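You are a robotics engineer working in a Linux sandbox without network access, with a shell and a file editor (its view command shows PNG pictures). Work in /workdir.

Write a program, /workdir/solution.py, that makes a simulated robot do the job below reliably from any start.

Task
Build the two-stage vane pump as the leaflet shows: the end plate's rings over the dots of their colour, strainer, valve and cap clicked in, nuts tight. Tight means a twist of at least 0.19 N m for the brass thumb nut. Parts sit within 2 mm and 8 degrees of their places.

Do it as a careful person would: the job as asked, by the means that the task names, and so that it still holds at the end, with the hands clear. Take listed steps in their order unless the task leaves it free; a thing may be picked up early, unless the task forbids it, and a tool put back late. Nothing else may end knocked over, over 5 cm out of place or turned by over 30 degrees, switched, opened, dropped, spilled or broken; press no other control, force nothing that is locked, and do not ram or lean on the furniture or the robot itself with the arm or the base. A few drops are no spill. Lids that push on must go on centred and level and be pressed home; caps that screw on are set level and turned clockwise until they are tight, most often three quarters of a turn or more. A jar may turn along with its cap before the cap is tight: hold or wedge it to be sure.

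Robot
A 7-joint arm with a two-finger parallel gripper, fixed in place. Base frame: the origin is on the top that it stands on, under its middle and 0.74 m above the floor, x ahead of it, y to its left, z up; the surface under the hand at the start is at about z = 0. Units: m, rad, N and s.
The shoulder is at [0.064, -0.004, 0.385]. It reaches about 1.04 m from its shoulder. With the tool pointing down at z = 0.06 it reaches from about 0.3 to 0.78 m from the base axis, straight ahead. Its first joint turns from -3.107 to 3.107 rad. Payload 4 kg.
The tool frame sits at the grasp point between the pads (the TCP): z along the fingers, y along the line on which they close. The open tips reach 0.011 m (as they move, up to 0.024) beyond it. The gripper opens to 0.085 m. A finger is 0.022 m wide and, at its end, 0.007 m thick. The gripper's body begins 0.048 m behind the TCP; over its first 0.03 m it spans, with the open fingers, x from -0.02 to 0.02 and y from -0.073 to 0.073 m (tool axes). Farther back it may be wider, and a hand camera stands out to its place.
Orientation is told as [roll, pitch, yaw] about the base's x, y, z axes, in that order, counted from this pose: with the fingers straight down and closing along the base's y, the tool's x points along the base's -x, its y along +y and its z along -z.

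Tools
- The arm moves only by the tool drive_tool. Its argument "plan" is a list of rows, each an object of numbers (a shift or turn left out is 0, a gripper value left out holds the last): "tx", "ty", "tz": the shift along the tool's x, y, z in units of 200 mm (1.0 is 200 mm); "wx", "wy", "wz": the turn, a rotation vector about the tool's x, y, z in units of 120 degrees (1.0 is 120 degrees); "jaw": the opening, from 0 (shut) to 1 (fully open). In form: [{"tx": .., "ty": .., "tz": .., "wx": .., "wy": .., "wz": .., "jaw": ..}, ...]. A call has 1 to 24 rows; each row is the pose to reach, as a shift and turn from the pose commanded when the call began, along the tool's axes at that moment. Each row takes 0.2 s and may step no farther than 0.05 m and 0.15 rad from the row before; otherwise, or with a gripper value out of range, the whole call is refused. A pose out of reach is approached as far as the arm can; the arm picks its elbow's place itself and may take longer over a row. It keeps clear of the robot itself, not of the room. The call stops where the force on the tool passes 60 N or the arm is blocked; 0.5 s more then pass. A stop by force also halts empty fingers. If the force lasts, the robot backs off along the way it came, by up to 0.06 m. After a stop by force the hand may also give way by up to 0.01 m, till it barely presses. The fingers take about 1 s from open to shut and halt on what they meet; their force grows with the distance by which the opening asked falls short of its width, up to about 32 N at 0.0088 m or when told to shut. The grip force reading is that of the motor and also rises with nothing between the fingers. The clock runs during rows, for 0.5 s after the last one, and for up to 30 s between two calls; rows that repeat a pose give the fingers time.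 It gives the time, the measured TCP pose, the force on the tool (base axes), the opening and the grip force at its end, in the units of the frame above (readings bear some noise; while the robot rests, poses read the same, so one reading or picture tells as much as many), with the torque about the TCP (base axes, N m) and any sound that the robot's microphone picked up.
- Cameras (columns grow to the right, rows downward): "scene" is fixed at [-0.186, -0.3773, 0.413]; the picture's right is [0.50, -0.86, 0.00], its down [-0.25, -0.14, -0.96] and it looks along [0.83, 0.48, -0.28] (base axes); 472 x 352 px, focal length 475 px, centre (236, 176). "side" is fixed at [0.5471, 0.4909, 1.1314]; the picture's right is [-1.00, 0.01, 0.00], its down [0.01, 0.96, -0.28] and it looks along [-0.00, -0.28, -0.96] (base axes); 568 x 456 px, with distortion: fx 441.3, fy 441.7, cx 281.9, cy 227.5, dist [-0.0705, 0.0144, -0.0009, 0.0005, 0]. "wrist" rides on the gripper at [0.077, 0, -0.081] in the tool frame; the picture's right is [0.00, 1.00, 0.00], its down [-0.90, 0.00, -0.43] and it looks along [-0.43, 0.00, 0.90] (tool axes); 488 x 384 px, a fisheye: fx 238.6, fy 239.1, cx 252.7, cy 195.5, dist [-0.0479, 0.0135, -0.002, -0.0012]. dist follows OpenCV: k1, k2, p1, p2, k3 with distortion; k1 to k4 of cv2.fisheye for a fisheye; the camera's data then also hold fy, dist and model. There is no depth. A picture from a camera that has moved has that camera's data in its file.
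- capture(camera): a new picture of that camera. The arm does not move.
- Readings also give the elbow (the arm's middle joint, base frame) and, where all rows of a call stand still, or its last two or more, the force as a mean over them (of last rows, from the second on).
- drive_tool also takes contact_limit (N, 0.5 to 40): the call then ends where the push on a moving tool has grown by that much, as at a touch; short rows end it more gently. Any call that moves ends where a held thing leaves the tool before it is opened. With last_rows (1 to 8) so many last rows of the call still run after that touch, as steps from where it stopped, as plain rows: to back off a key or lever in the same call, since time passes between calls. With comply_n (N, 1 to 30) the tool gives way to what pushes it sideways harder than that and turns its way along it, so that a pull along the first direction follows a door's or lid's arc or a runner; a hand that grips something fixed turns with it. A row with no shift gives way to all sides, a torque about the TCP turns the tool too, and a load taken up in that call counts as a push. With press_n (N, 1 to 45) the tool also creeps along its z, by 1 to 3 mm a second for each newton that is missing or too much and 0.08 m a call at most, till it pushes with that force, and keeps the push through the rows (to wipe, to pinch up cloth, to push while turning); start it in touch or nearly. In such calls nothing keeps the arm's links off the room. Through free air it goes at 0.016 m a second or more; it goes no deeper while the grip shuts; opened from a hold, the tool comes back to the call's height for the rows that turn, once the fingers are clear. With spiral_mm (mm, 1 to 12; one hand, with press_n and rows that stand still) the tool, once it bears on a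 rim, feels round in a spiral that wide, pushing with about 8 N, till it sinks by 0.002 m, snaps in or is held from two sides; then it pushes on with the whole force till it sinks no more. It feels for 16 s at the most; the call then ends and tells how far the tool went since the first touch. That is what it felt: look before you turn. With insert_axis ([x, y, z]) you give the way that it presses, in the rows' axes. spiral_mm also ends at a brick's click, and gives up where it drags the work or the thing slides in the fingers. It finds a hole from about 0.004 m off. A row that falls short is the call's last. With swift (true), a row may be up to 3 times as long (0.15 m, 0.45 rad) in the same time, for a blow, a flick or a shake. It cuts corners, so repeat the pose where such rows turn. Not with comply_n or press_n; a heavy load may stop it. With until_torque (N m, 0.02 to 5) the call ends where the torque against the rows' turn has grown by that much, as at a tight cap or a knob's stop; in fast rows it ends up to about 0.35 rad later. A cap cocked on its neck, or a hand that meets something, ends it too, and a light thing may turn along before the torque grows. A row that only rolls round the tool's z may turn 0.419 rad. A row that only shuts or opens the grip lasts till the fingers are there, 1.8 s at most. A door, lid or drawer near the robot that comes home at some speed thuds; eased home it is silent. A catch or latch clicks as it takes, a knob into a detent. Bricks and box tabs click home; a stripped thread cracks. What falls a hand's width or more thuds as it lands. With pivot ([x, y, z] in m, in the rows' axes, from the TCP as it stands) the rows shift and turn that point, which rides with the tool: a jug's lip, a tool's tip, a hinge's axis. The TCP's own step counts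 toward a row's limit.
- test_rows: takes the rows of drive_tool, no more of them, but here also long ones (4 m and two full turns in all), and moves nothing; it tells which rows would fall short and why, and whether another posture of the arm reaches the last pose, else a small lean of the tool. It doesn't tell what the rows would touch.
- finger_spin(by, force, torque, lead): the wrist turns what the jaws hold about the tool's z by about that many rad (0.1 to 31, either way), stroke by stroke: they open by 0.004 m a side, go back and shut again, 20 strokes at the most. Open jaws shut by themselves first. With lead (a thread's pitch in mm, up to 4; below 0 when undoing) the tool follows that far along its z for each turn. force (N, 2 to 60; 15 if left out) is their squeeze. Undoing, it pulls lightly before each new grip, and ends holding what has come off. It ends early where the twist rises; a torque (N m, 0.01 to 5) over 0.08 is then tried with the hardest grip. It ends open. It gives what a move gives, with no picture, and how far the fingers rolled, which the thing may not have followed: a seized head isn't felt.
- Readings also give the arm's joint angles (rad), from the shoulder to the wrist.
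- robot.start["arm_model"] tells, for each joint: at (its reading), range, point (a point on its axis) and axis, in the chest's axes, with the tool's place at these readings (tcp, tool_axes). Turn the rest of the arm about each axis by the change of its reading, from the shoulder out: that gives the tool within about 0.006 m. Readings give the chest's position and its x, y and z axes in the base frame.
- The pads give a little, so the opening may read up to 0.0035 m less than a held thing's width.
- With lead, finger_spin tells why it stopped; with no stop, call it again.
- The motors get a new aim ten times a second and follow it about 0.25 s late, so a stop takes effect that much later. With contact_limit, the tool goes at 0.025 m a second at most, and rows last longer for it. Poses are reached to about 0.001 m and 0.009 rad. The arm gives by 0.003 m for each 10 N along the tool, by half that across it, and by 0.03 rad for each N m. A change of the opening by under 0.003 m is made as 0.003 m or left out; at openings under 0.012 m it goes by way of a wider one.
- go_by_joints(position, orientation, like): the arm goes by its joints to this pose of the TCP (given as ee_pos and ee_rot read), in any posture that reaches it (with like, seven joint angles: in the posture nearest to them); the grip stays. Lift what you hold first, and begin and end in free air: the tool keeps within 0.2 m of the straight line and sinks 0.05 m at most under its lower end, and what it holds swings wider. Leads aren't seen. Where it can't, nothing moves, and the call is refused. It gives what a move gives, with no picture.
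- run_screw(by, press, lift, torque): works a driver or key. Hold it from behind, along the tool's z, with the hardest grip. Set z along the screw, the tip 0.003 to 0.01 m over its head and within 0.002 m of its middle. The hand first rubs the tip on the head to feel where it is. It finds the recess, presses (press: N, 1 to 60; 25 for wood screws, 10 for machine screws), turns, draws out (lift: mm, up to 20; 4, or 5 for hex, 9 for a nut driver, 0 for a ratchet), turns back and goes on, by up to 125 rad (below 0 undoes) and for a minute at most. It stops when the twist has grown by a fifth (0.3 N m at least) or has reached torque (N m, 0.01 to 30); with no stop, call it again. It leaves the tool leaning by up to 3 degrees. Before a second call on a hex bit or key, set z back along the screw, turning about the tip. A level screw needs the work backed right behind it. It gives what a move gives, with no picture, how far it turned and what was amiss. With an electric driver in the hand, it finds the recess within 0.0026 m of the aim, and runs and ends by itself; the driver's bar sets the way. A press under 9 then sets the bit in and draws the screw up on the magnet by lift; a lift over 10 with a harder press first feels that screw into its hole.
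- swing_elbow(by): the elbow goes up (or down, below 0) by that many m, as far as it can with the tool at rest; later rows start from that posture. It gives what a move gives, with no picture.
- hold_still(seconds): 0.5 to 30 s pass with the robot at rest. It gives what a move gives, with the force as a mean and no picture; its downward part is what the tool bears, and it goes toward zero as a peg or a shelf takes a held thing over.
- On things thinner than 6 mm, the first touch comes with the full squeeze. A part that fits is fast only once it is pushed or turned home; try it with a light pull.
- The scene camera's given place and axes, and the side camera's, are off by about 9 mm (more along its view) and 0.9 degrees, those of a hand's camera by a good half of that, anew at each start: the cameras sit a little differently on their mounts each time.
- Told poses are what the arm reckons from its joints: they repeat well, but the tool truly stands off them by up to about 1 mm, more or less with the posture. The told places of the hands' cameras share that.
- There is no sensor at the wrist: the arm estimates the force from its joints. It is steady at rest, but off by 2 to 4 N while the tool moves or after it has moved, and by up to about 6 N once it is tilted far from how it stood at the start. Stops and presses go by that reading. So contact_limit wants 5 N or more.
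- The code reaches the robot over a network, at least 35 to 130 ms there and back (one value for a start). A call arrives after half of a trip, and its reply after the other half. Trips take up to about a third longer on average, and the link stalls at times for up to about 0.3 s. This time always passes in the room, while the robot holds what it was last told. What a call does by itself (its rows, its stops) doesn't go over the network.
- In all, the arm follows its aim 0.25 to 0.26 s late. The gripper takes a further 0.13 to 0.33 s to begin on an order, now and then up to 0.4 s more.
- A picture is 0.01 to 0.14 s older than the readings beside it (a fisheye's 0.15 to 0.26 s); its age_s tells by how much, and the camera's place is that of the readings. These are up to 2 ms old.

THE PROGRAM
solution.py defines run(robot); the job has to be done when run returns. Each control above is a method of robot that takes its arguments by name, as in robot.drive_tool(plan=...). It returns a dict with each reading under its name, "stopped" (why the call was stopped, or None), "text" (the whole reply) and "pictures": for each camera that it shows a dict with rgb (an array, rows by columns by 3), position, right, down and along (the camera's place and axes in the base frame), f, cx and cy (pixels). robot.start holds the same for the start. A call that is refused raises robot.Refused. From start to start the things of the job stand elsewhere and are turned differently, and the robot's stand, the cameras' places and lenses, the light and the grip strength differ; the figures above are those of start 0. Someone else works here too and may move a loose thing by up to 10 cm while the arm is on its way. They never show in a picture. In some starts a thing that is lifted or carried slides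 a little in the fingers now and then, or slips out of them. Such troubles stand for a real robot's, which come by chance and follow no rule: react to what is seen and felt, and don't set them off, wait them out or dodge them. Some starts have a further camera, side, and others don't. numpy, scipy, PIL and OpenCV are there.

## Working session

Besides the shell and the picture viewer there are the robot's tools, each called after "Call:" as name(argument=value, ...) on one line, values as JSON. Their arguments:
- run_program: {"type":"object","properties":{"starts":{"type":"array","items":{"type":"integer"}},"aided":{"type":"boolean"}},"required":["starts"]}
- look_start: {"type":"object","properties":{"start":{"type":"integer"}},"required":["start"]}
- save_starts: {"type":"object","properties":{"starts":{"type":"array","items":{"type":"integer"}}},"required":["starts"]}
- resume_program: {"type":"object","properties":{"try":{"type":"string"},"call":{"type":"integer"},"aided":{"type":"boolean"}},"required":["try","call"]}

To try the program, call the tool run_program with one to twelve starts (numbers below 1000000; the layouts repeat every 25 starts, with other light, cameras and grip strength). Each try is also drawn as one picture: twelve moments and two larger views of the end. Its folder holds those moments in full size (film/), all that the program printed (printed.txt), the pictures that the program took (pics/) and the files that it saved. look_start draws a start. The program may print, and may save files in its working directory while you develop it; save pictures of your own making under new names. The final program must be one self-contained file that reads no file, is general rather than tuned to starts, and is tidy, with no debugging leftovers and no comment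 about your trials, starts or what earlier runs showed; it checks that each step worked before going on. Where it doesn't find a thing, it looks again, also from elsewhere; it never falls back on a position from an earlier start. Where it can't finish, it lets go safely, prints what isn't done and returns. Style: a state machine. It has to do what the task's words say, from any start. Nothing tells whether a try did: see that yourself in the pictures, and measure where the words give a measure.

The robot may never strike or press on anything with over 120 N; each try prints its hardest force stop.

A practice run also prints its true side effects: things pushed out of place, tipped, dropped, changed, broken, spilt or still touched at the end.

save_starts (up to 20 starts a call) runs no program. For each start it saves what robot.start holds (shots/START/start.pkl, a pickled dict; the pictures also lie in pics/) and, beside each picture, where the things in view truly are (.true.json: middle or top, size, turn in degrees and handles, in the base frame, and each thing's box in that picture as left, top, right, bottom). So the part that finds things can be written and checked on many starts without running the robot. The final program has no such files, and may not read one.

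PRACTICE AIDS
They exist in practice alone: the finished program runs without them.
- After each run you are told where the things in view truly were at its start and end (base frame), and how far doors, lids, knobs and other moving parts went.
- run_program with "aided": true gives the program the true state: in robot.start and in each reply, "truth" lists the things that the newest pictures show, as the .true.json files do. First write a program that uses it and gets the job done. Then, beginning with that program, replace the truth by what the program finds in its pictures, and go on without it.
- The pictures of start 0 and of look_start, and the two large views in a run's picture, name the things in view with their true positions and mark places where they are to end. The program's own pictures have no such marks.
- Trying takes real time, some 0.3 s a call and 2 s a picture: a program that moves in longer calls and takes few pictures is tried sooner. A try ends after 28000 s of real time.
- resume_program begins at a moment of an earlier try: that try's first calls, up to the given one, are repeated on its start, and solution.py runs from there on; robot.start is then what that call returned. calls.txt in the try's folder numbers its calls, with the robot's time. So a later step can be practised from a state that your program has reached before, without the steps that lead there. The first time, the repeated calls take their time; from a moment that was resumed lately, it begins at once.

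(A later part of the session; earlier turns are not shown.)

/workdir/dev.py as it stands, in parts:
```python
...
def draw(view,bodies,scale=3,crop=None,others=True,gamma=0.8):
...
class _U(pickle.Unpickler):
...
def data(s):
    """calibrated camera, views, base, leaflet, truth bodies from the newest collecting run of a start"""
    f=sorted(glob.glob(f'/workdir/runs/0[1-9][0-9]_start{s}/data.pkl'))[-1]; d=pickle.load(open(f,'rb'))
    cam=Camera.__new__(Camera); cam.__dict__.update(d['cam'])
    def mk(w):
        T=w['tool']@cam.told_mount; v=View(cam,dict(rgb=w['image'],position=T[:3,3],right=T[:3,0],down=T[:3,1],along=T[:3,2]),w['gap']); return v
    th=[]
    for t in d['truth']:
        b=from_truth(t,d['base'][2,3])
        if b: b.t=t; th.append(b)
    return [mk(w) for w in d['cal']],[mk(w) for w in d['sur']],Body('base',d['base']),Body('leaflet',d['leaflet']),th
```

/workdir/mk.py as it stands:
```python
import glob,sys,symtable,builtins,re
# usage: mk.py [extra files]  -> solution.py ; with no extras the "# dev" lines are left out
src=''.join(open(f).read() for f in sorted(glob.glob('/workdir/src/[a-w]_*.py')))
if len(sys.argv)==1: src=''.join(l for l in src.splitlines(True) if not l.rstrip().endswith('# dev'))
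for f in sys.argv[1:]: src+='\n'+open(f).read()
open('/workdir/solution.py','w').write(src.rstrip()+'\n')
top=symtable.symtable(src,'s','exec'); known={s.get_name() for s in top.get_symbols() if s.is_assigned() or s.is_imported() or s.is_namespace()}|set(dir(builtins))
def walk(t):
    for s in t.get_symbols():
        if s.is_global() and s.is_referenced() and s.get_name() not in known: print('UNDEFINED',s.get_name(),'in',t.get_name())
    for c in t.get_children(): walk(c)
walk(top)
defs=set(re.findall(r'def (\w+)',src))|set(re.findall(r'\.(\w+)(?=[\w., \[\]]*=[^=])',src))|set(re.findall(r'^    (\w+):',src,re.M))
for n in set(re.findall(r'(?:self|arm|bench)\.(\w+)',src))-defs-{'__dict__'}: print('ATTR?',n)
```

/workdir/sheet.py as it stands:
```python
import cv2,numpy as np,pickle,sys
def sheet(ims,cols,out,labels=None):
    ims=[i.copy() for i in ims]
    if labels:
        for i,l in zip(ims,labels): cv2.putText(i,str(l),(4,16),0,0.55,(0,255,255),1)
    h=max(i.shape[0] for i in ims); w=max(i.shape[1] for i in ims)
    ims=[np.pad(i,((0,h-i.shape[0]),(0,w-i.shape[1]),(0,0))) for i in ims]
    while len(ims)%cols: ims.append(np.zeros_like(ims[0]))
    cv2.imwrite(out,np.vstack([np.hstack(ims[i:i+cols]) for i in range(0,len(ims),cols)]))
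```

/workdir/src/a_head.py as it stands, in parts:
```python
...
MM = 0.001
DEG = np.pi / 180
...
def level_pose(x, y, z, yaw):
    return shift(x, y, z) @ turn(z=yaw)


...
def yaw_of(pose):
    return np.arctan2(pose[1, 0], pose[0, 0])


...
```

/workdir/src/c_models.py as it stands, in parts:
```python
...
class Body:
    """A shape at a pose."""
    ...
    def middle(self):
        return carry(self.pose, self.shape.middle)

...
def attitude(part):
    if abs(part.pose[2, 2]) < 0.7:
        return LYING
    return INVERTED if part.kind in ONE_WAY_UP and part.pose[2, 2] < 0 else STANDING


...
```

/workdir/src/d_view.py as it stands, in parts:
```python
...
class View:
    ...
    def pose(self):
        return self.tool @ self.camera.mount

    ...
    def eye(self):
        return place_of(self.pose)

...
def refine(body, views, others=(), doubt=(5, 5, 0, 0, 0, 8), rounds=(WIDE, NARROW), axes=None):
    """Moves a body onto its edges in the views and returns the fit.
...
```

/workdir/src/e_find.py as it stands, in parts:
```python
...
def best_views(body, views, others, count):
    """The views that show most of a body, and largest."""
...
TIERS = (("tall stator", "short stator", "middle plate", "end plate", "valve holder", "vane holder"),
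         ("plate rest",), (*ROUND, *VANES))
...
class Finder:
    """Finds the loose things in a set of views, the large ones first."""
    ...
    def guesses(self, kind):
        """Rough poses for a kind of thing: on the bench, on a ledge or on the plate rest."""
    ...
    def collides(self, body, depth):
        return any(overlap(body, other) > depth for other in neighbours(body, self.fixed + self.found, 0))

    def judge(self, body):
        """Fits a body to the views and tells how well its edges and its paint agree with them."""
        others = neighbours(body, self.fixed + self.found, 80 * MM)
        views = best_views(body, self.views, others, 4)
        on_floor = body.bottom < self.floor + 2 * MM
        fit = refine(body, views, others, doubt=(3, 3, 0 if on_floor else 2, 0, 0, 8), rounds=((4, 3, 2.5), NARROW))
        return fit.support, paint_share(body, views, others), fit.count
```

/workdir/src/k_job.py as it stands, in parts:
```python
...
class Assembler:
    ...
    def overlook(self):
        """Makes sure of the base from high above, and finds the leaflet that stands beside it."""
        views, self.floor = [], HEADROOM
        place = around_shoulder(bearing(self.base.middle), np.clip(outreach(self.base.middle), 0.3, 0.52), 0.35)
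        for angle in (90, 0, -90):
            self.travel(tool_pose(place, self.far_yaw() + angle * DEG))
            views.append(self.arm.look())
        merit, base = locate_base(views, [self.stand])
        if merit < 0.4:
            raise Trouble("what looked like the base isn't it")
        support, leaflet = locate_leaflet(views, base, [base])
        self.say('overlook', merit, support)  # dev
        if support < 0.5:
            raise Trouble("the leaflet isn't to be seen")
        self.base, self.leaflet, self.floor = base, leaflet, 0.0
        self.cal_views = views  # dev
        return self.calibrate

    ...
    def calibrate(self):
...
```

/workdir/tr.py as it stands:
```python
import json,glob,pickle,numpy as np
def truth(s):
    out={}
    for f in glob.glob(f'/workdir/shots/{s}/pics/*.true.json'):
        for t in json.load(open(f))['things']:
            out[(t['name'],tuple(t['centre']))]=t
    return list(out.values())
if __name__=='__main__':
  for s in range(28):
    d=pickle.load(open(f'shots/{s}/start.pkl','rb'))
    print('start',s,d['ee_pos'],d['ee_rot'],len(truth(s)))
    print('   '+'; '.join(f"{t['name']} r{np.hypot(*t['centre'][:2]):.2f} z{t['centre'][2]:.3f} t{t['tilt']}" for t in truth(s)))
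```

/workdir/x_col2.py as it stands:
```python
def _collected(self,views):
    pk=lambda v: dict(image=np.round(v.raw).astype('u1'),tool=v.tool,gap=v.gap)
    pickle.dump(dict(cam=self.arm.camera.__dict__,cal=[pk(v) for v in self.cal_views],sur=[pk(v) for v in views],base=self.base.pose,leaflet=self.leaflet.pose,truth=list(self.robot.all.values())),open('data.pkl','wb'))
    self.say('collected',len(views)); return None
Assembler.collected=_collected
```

View /workdir/v/a.png

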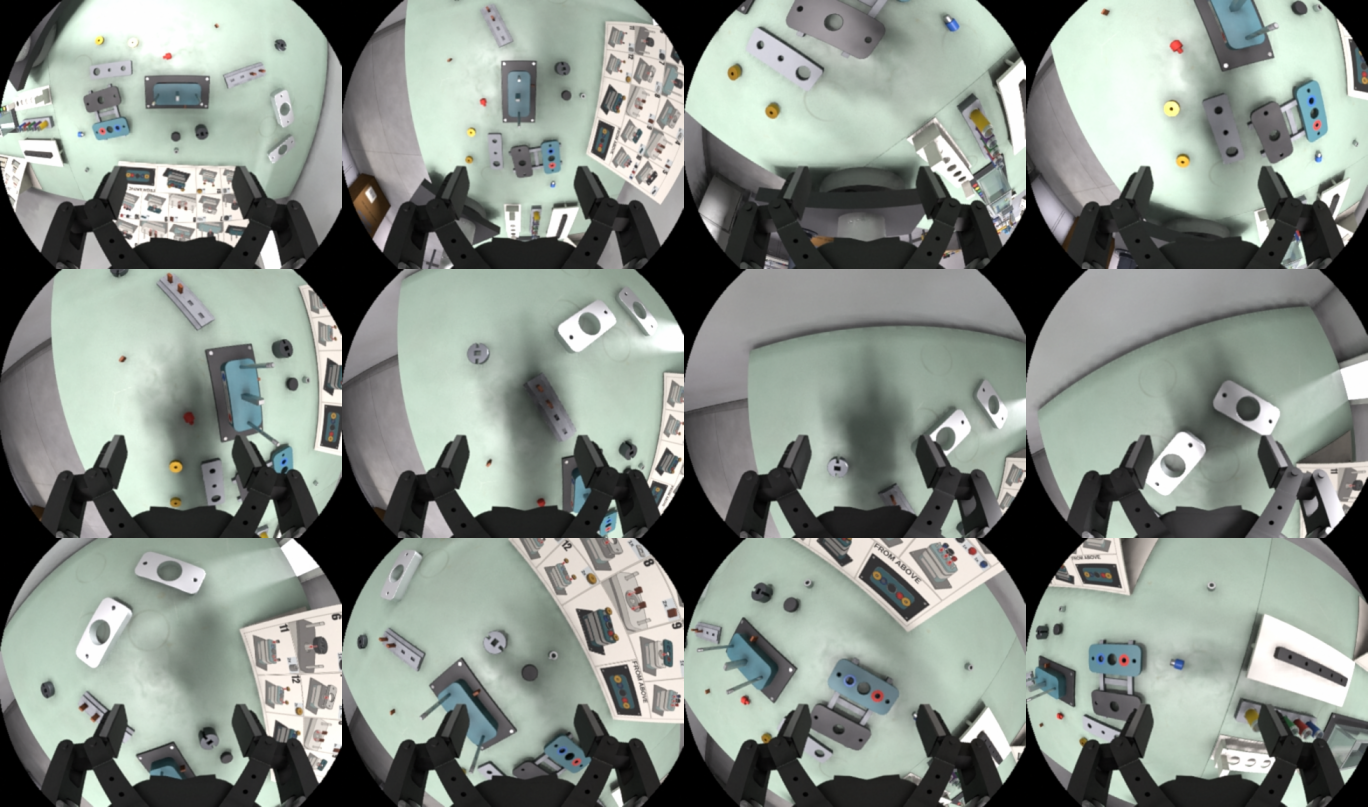

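```bash
cd /workdir && python3 - <<'E'
p='/workdir/src/k_job.py'; s=open(p).read()
s=s.replace('''        self.base, self.leaflet, self.floor = base, leaflet, 0.0
''','''        self.base = Body("base", level_pose(*base.middle[:2], 0, yaw_of(base.pose)))
        self.leaflet, self.floor = leaflet, 0.0
''')
open(p,'w').write(s)
p='/workdir/dev.py'; s=open(p).read()
s=s.replace('''    th=[]
    for t in d['truth']:''','''    if '017_' in f:
        B=Body('base',level_pose(*d['base'][:2,3],0,yaw_of(d['base']))); cam.mount=cam.told_mount; calibrate(B,[mk(w) for w in d['cal']]); d['base']=B.pose
    th=[]
    for t in d['truth']:''')
open(p,'w').write(s)
E
cat > t26.py <<'E'
from dev import *
s=int(sys.argv[1]); cal,sur,B,L,th=data(s); refine(L,sur,[B],doubt=(5,5,0,0,0,2))
F=Finder(cal[3:]+sur,B,[B,L,Body('robot stand',np.eye(4))])
for tier in TIERS:
  acc=[]
  for kind in tier:
    t0=time.process_time(); g=F.guesses(kind); t1=time.process_time(); out=[]
    g=[(sc,b) for sc,b in g if not F.collides(b,4*MM)][:9]
    for sc,b in g:
        sup,ps,n=F.judge(b); d=min([np.linalg.norm(b.middle-np.array(t.t['centre'])) for t in th if t.kind==kind] or [9])
        out.append((sup*ps**.5,f"{sc:.2f}/{sup:.2f}/{ps:.2f}{attitude(b)[0]}{b.bottom/MM:.0f}{'*' if d<0.003 else '+' if d<0.012 else ''}",b))
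    out.sort(key=lambda o:-o[0]); print(kind,'%.1f+%.1fs'%(t1-t0,time.process_time()-t1),*[o[1] for o in out[:7]])
    acc+=[o[2] for o in out[:1]]
  F.found+=acc
E
(timeout 500 python3 t26.py 0 > v/o0.txt 2>&1 &  timeout 500 python3 t26.py 3 > v/o3.txt 2>&1; wait); cat v/o0.txt v/o3.txt | cut -c1-220
```

```text
tall stator 3.0+0.5s 0.81/0.48/0.70s-1* 0.46/0.28/0.73s0 0.46/0.30/0.63l1 0.45/0.29/0.64l1 0.40/0.27/0.75l1 0.73/0.33/0.49s-1 0.45/0.23/0.99l1
short stator 1.3+0.5s 0.86/0.47/0.71s-1* 0.55/0.37/0.82s0 0.59/0.30/0.69s-1 0.51/0.32/0.60l0 0.46/0.31/0.59l1 0.44/0.26/0.52l1 0.45/0.31/0.29l-1
middle plate 1.3+0.6s 0.63/0.69/0.87s15+ 0.76/0.53/0.74s12 0.57/0.41/0.79s19 0.63/0.39/0.68s-1 0.46/0.30/0.66s-1 0.50/0.26/0.85s0+ 0.45/0.26/0.75s1
end plate 2.6+0.7s 0.75/0.53/0.71s14* 0.75/0.54/0.48i13* 0.58/0.34/0.72s0 0.58/0.34/0.58i0 0.44/0.31/0.55s13 0.45/0.29/0.61s12 0.45/0.30/0.55i12
valve holder 0.4+0.4s 0.74/0.55/0.81s0 0.62/0.43/0.75s-0 0.39/0.39/0.71s1 0.45/0.32/0.61s0 0.37/0.23/0.74s1 0.38/0.19/0.99s1
vane holder 0.5+1.0s 0.51/0.35/0.58s-0 0.55/0.35/0.55s-1 0.62/0.39/0.43s-0 0.53/0.30/0.53s-0 0.51/0.30/0.49s-0 0.51/0.20/0.63s-0
plate rest 0.7+0.4s 0.42/0.21/0.91s-0 0.39/0.22/0.79s-1 0.39/0.19/0.92s-1 0.39/0.19/0.80s-1 0.39/0.18/0.80s-1 0.39/0.18/0.81s-1
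strainer 5.7+0.4s 0.38/0.66/0.60i0 0.59/0.47/0.52l1* 0.66/0.40/0.43i1+ 0.52/0.38/0.48s1+ 0.32/0.47/0.05i1 0.52/0.00/0.61s0 0.38/0.44/0.00l0
valve 2.3+0.4s 0.83/0.63/0.78l0* 0.55/0.61/0.77l2* 0.47/0.53/0.64i0 0.66/0.44/0.80s0+ 0.72/0.41/0.75i0+ 0.41/0.39/0.80i6+ 0.34/0.35/0.71s10
nut 2.9+0.4s 0.79/0.55/0.77s1* 0.68/0.62/0.56s0* 0.39/0.36/0.82l1+ 0.74/0.30/0.61i1* 0.35/0.28/0.63s1 0.66/0.32/0.44i0* 0.35/0.26/0.58i1
tall rotor 4.2+0.9s 0.68/0.69/0.68s-0* 0.46/0.43/0.63s-0 0.35/0.38/0.60l-0 0.30/0.31/0.61l-0 0.32/0.31/0.58l1 0.33/0.30/0.54l1 0.19/0.31/0.42l-2
cap 2.1+0.4s 0.78/0.54/0.78s-0* 0.53/0.46/0.79l1 0.43/0.49/0.66i1 0.80/0.48/0.66i-0* 0.43/0.46/0.65s1 0.46/0.39/0.68l1 0.61/0.35/0.81l-0+
spacer 1.3+0.5s 0.41/0.47/0.85s1 0.38/0.47/0.83l8 0.37/0.43/0.93s0 0.36/0.45/0.81l0 0.37/0.43/0.76l1 0.45/0.40/0.83l-1 0.62/0.55/0.41s-0*
short rotor 2.5+0.8s 0.63/0.53/0.74s-0+ 0.28/0.50/0.69l1 0.42/0.43/0.72s-0 0.31/0.39/0.74s-1 0.28/0.38/0.71l1 0.30/0.40/0.62l1 0.32/0.35/0.78l-0+
short vane 1.8+0.6s 0.62/0.70/0.65s0* 0.57/0.64/0.70l15+ 0.74/0.62/0.71s9* 0.61/0.62/0.71s10* 0.62/0.57/0.67s0+ 0.57/0.54/0.53l9+ 0.50/0.55/0.30l0
tall vane 2.7+0.3s 0.61/0.58/0.68s0 0.52/0.45/0.33s-0+ 0.59/0.42/0.31s-0+ 0.33/0.47/0.01l1 0.32/0.45/0.00l1 0.33/0.18/0.00s1 0.32/0.57/0.00l1
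tall stator 3.0+0.6s 0.85/0.65/0.60s-0* 0.50/0.35/0.97l1 0.44/0.32/0.93l1 0.66/0.35/0.69s-0 0.43/0.29/0.94l1 0.44/0.28/0.74l0 0.44/0.27/0.67l0
short stator 1.3+0.6s 0.83/0.51/0.78s-0* 0.57/0.43/0.86s0 0.34/0.26/0.69s0 0.43/0.22/0.98l1 0.44/0.26/0.64l0 0.42/0.30/0.45l0 0.60/0.23/0.62s-0
middle plate 1.3+0.6s 0.64/0.68/0.90s13* 0.73/0.58/0.81s12 0.55/0.53/0.78s21 0.58/0.27/0.72s-0 0.52/0.25/0.83s0+ 0.42/0.23/0.79s0 0.45/0.26/0.63s0
end plate 2.7+0.7s 0.73/0.59/0.72s13* 0.73/0.58/0.45i13* 0.43/0.37/0.56s14 0.43/0.35/0.55s14 0.59/0.29/0.64s0 0.43/0.36/0.41i14 0.43/0.36/0.38i14
valve holder 0.4+0.4s 0.73/0.63/0.77s0 0.60/0.47/0.71s-0 0.40/0.25/0.98s1 0.37/0.26/0.79s1 0.37/0.23/0.77s0 0.35/0.26/0.63s0
vane holder 0.5+0.9s 0.52/0.65/0.84s-0 0.50/0.17/0.62s-1 0.49/0.15/0.64s-1 0.49/0.16/0.53s-0 0.49/0.15/0.55s-0 0.49/0.13/0.62s-0
plate rest 0.7+0.4s 0.36/0.30/0.89s0 0.46/0.21/0.95s-0 0.36/0.17/0.88s-1 0.36/0.17/0.80s-1 0.36/0.15/0.87s-1 0.37/0.16/0.79s-1
spacer 3.8+0.3s 0.41/0.54/0.88l1 0.43/0.55/0.78l-0 0.65/0.69/0.45s0* 0.39/0.37/0.99l0 0.45/0.39/0.75s12 0.42/0.39/0.74l1 0.69/0.55/0.38s0*
cap 3.8+0.5s 0.79/0.59/0.76s-0* 0.48/0.53/0.70l1 0.80/0.52/0.64i-0* 0.43/0.62/0.44s0 0.50/0.44/0.72l10 0.43/0.37/0.86l0 0.42/0.36/0.81i2
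valve 2.3+0.4s 0.53/0.55/0.93i0 0.70/0.57/0.86s0 0.81/0.55/0.73l0* 0.73/0.43/0.66i0+ 0.73/0.41/0.70s0+ 0.37/0.49/0.43l1 0.35/0.36/0.00i0
strainer 2.4+0.4s 0.60/0.71/0.53l-0* 0.72/0.48/0.55i-0+ 0.53/0.45/0.58s-0+ 0.41/0.00/0.00s0 0.40/0.00/0.41i0 0.37/0.53/0.00l0 0.36/0.37/0.00i0
short rotor 2.5+0.8s 0.38/0.71/0.77s-0* 0.67/0.70/0.77s-0* 0.36/0.62/0.75l11 0.33/0.44/0.66l1 0.38/0.41/0.68l13 0.45/0.38/0.71s-0 0.32/0.25/0.82l-0+
tall rotor 4.0+0.8s 0.65/0.51/0.66s-0* 0.34/0.40/0.57s-0 0.36/0.35/0.60l1 0.29/0.32/0.66s1 0.28/0.31/0.68l-0* 0.38/0.30/0.53l-0 0.28/0.26/0.59l0
nut 1.8+0.5s 0.83/0.57/0.78s0* 0.84/0.54/0.79s0 0.43/0.39/0.79l0+ 0.83/0.39/0.72i0+ 0.84/0.36/0.64i0 0.42/0.32/0.76l0 0.35/0.26/0.59l1
short vane 1.8+0.4s 0.65/0.69/0.63s-0* 0.63/0.60/0.57s-0* 0.47/0.41/0.58s8 0.46/0.42/0.50s7 0.43/0.47/0.37l-0+ 0.50/0.45/0.41s-0 0.51/0.44/0.40s-0
tall vane 2.7+0.3s 0.63/0.70/0.55s6* 0.61/0.72/0.51s7* 0.54/0.56/0.48s-0+ 0.56/0.52/0.55s-0+ 0.39/0.55/0.21s1 0.36/0.48/0.11l1 0.35/0.55/0.07s1
```

```bash
cd /workdir && cat > t27.py <<'E'
from dev import *
s=int(sys.argv[1]); cal,sur,B,L,th=data(s); cam=cal[0].camera
for vs in (cal[3:],cal,cal+sur,cal[3:]+sur):
    B=Body('base',level_pose(*B.pose[:2,3],0,yaw_of(B.pose))); cam.mount=cam.told_mount
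    f=calibrate(B,vs); print(f.values/np.repeat([MM,DEG,MM,DEG],3),'%.2f'%f.support,B.pose[:3,3]*1e3)
    o=[]
    for b in th:
        if b.kind in ('tall stator','middle plate','short stator','end plate','tall rotor'):
            c=Body(b.kind,b.pose); V=best_views(c,sur,[],4); f=refine(c,V,[B],doubt=(3,3,3,0,0,5)); o.append(f"{b.kind} {f.support:.2f} {(c.middle-b.middle)/MM}")
    print('   ',*o)
ims=[]
for b in th:
    if b.kind in ('tall stator','middle plate','spacer'):
        c=Body(b.kind,b.pose); V=best_views(c,sur,[],4); f=refine(c,V,[B],doubt=(3,3,3,0,0,5))
        ims+=[draw(v,[c],3,55) for v in V]
sheet(ims[:12],4,'v/a.png')
E
timeout 300 python3 t27.py 0
```

```text
[ -4.39   0.17 -10.11  -0.32   0.7   -0.47  -0.21   0.13   0.09  -0.05  -0.08  -0.05] 0.76 [522.64 170.67   0.09]
    tall stator 0.56 [-1.81  0.52  0.94] tall rotor 0.52 [-0.06  2.35  2.71] middle plate 0.63 [1.   1.37 2.25] short stator 0.64 [-1.51  1.79  2.61] end plate 0.55 [-0.1   0.97  2.35]
[ -4.67  -1.15 -10.06  -0.63   0.74  -0.5    0.22  -0.13   0.11  -0.06  -0.1    0.06] 0.78 [522.4  170.6    0.11]
    tall stator 0.55 [-2.03  0.41  1.24] tall rotor 0.50 [-0.32  2.63  2.78] middle plate 0.63 [0.8  1.54 2.37] short stator 0.56 [-1.5   1.49  2.07] end plate 0.53 [-0.33  1.04  2.67]
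[-3.58 -1.23 -8.44 -0.55  0.5  -0.12 -0.05  0.03 -0.78 -0.12 -0.13 -0.42] 0.75 [522.45 170.62  -0.78]
    tall stator 0.74 [-1.21  0.85 -0.79] tall rotor 0.70 [-0.63  1.25  0.22] middle plate 0.79 [-0.09  0.82 -0.02] short stator 0.77 [-1.53  1.04 -0.84] end plate 0.73 [-0.55  1.33  0.47]
[-3.57 -0.67 -8.45 -0.37  0.51 -0.12 -0.22  0.18 -0.83 -0.04 -0.04  0.  ] 0.73 [522.73 170.64  -0.83]
    tall stator 0.75 [-0.91  0.9  -0.67] tall rotor 0.70 [-0.24  1.36  0.23] middle plate 0.79 [ 0.16  0.77 -0.26] short stator 0.78 [-1.25  1.15 -0.59] end plate 0.73 [-0.28  1.26  0.29]
```

View /workdir/v/a.png

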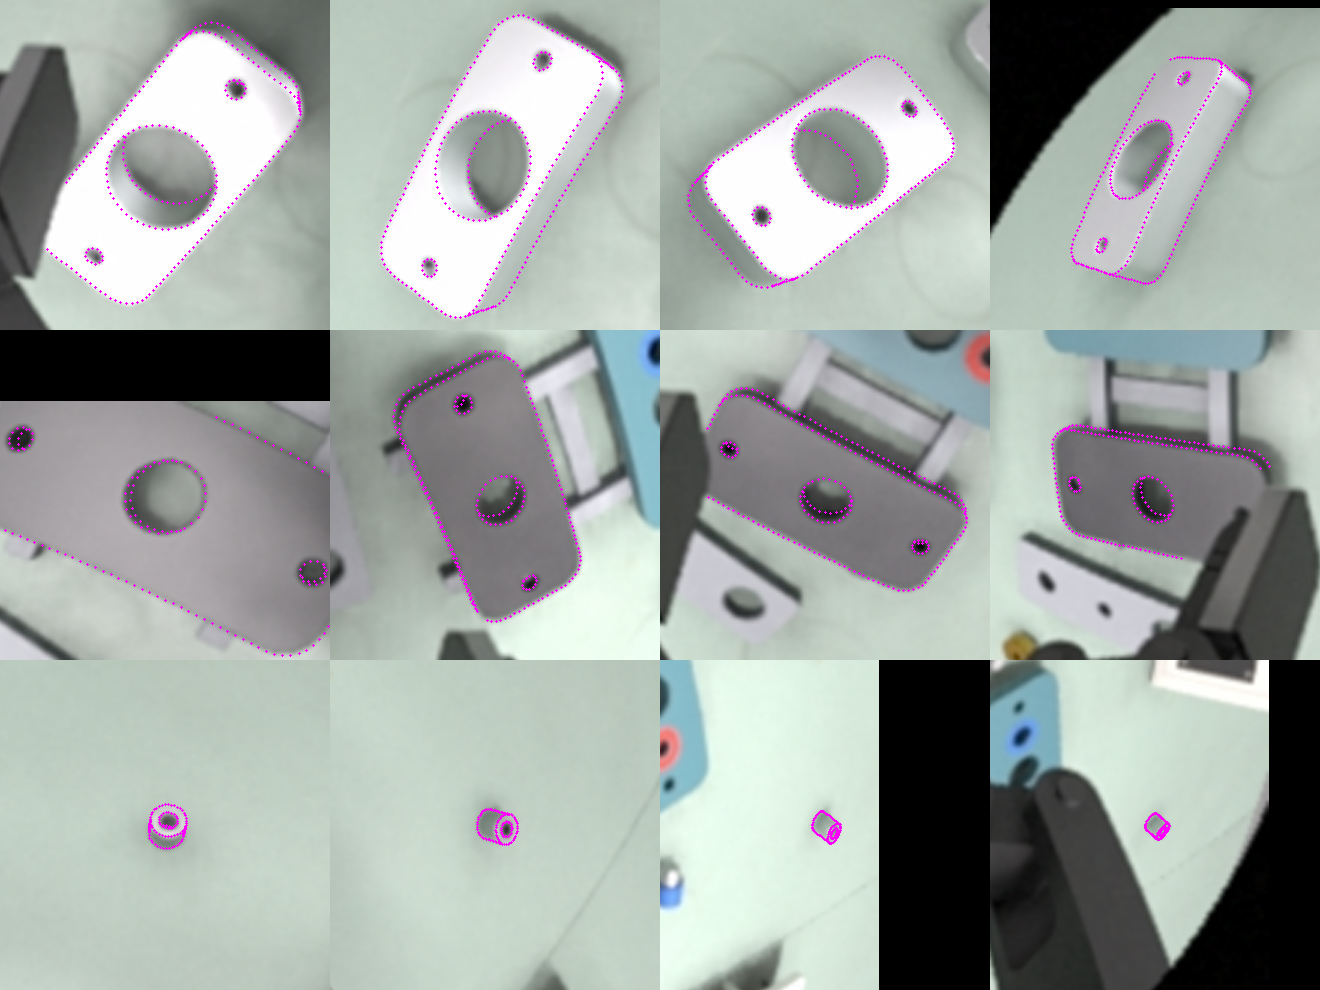

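```bash
cd /workdir && python3 mk.py x_tab.py x_dev.py x_col2.py
```

```text
ATTR? astype
```

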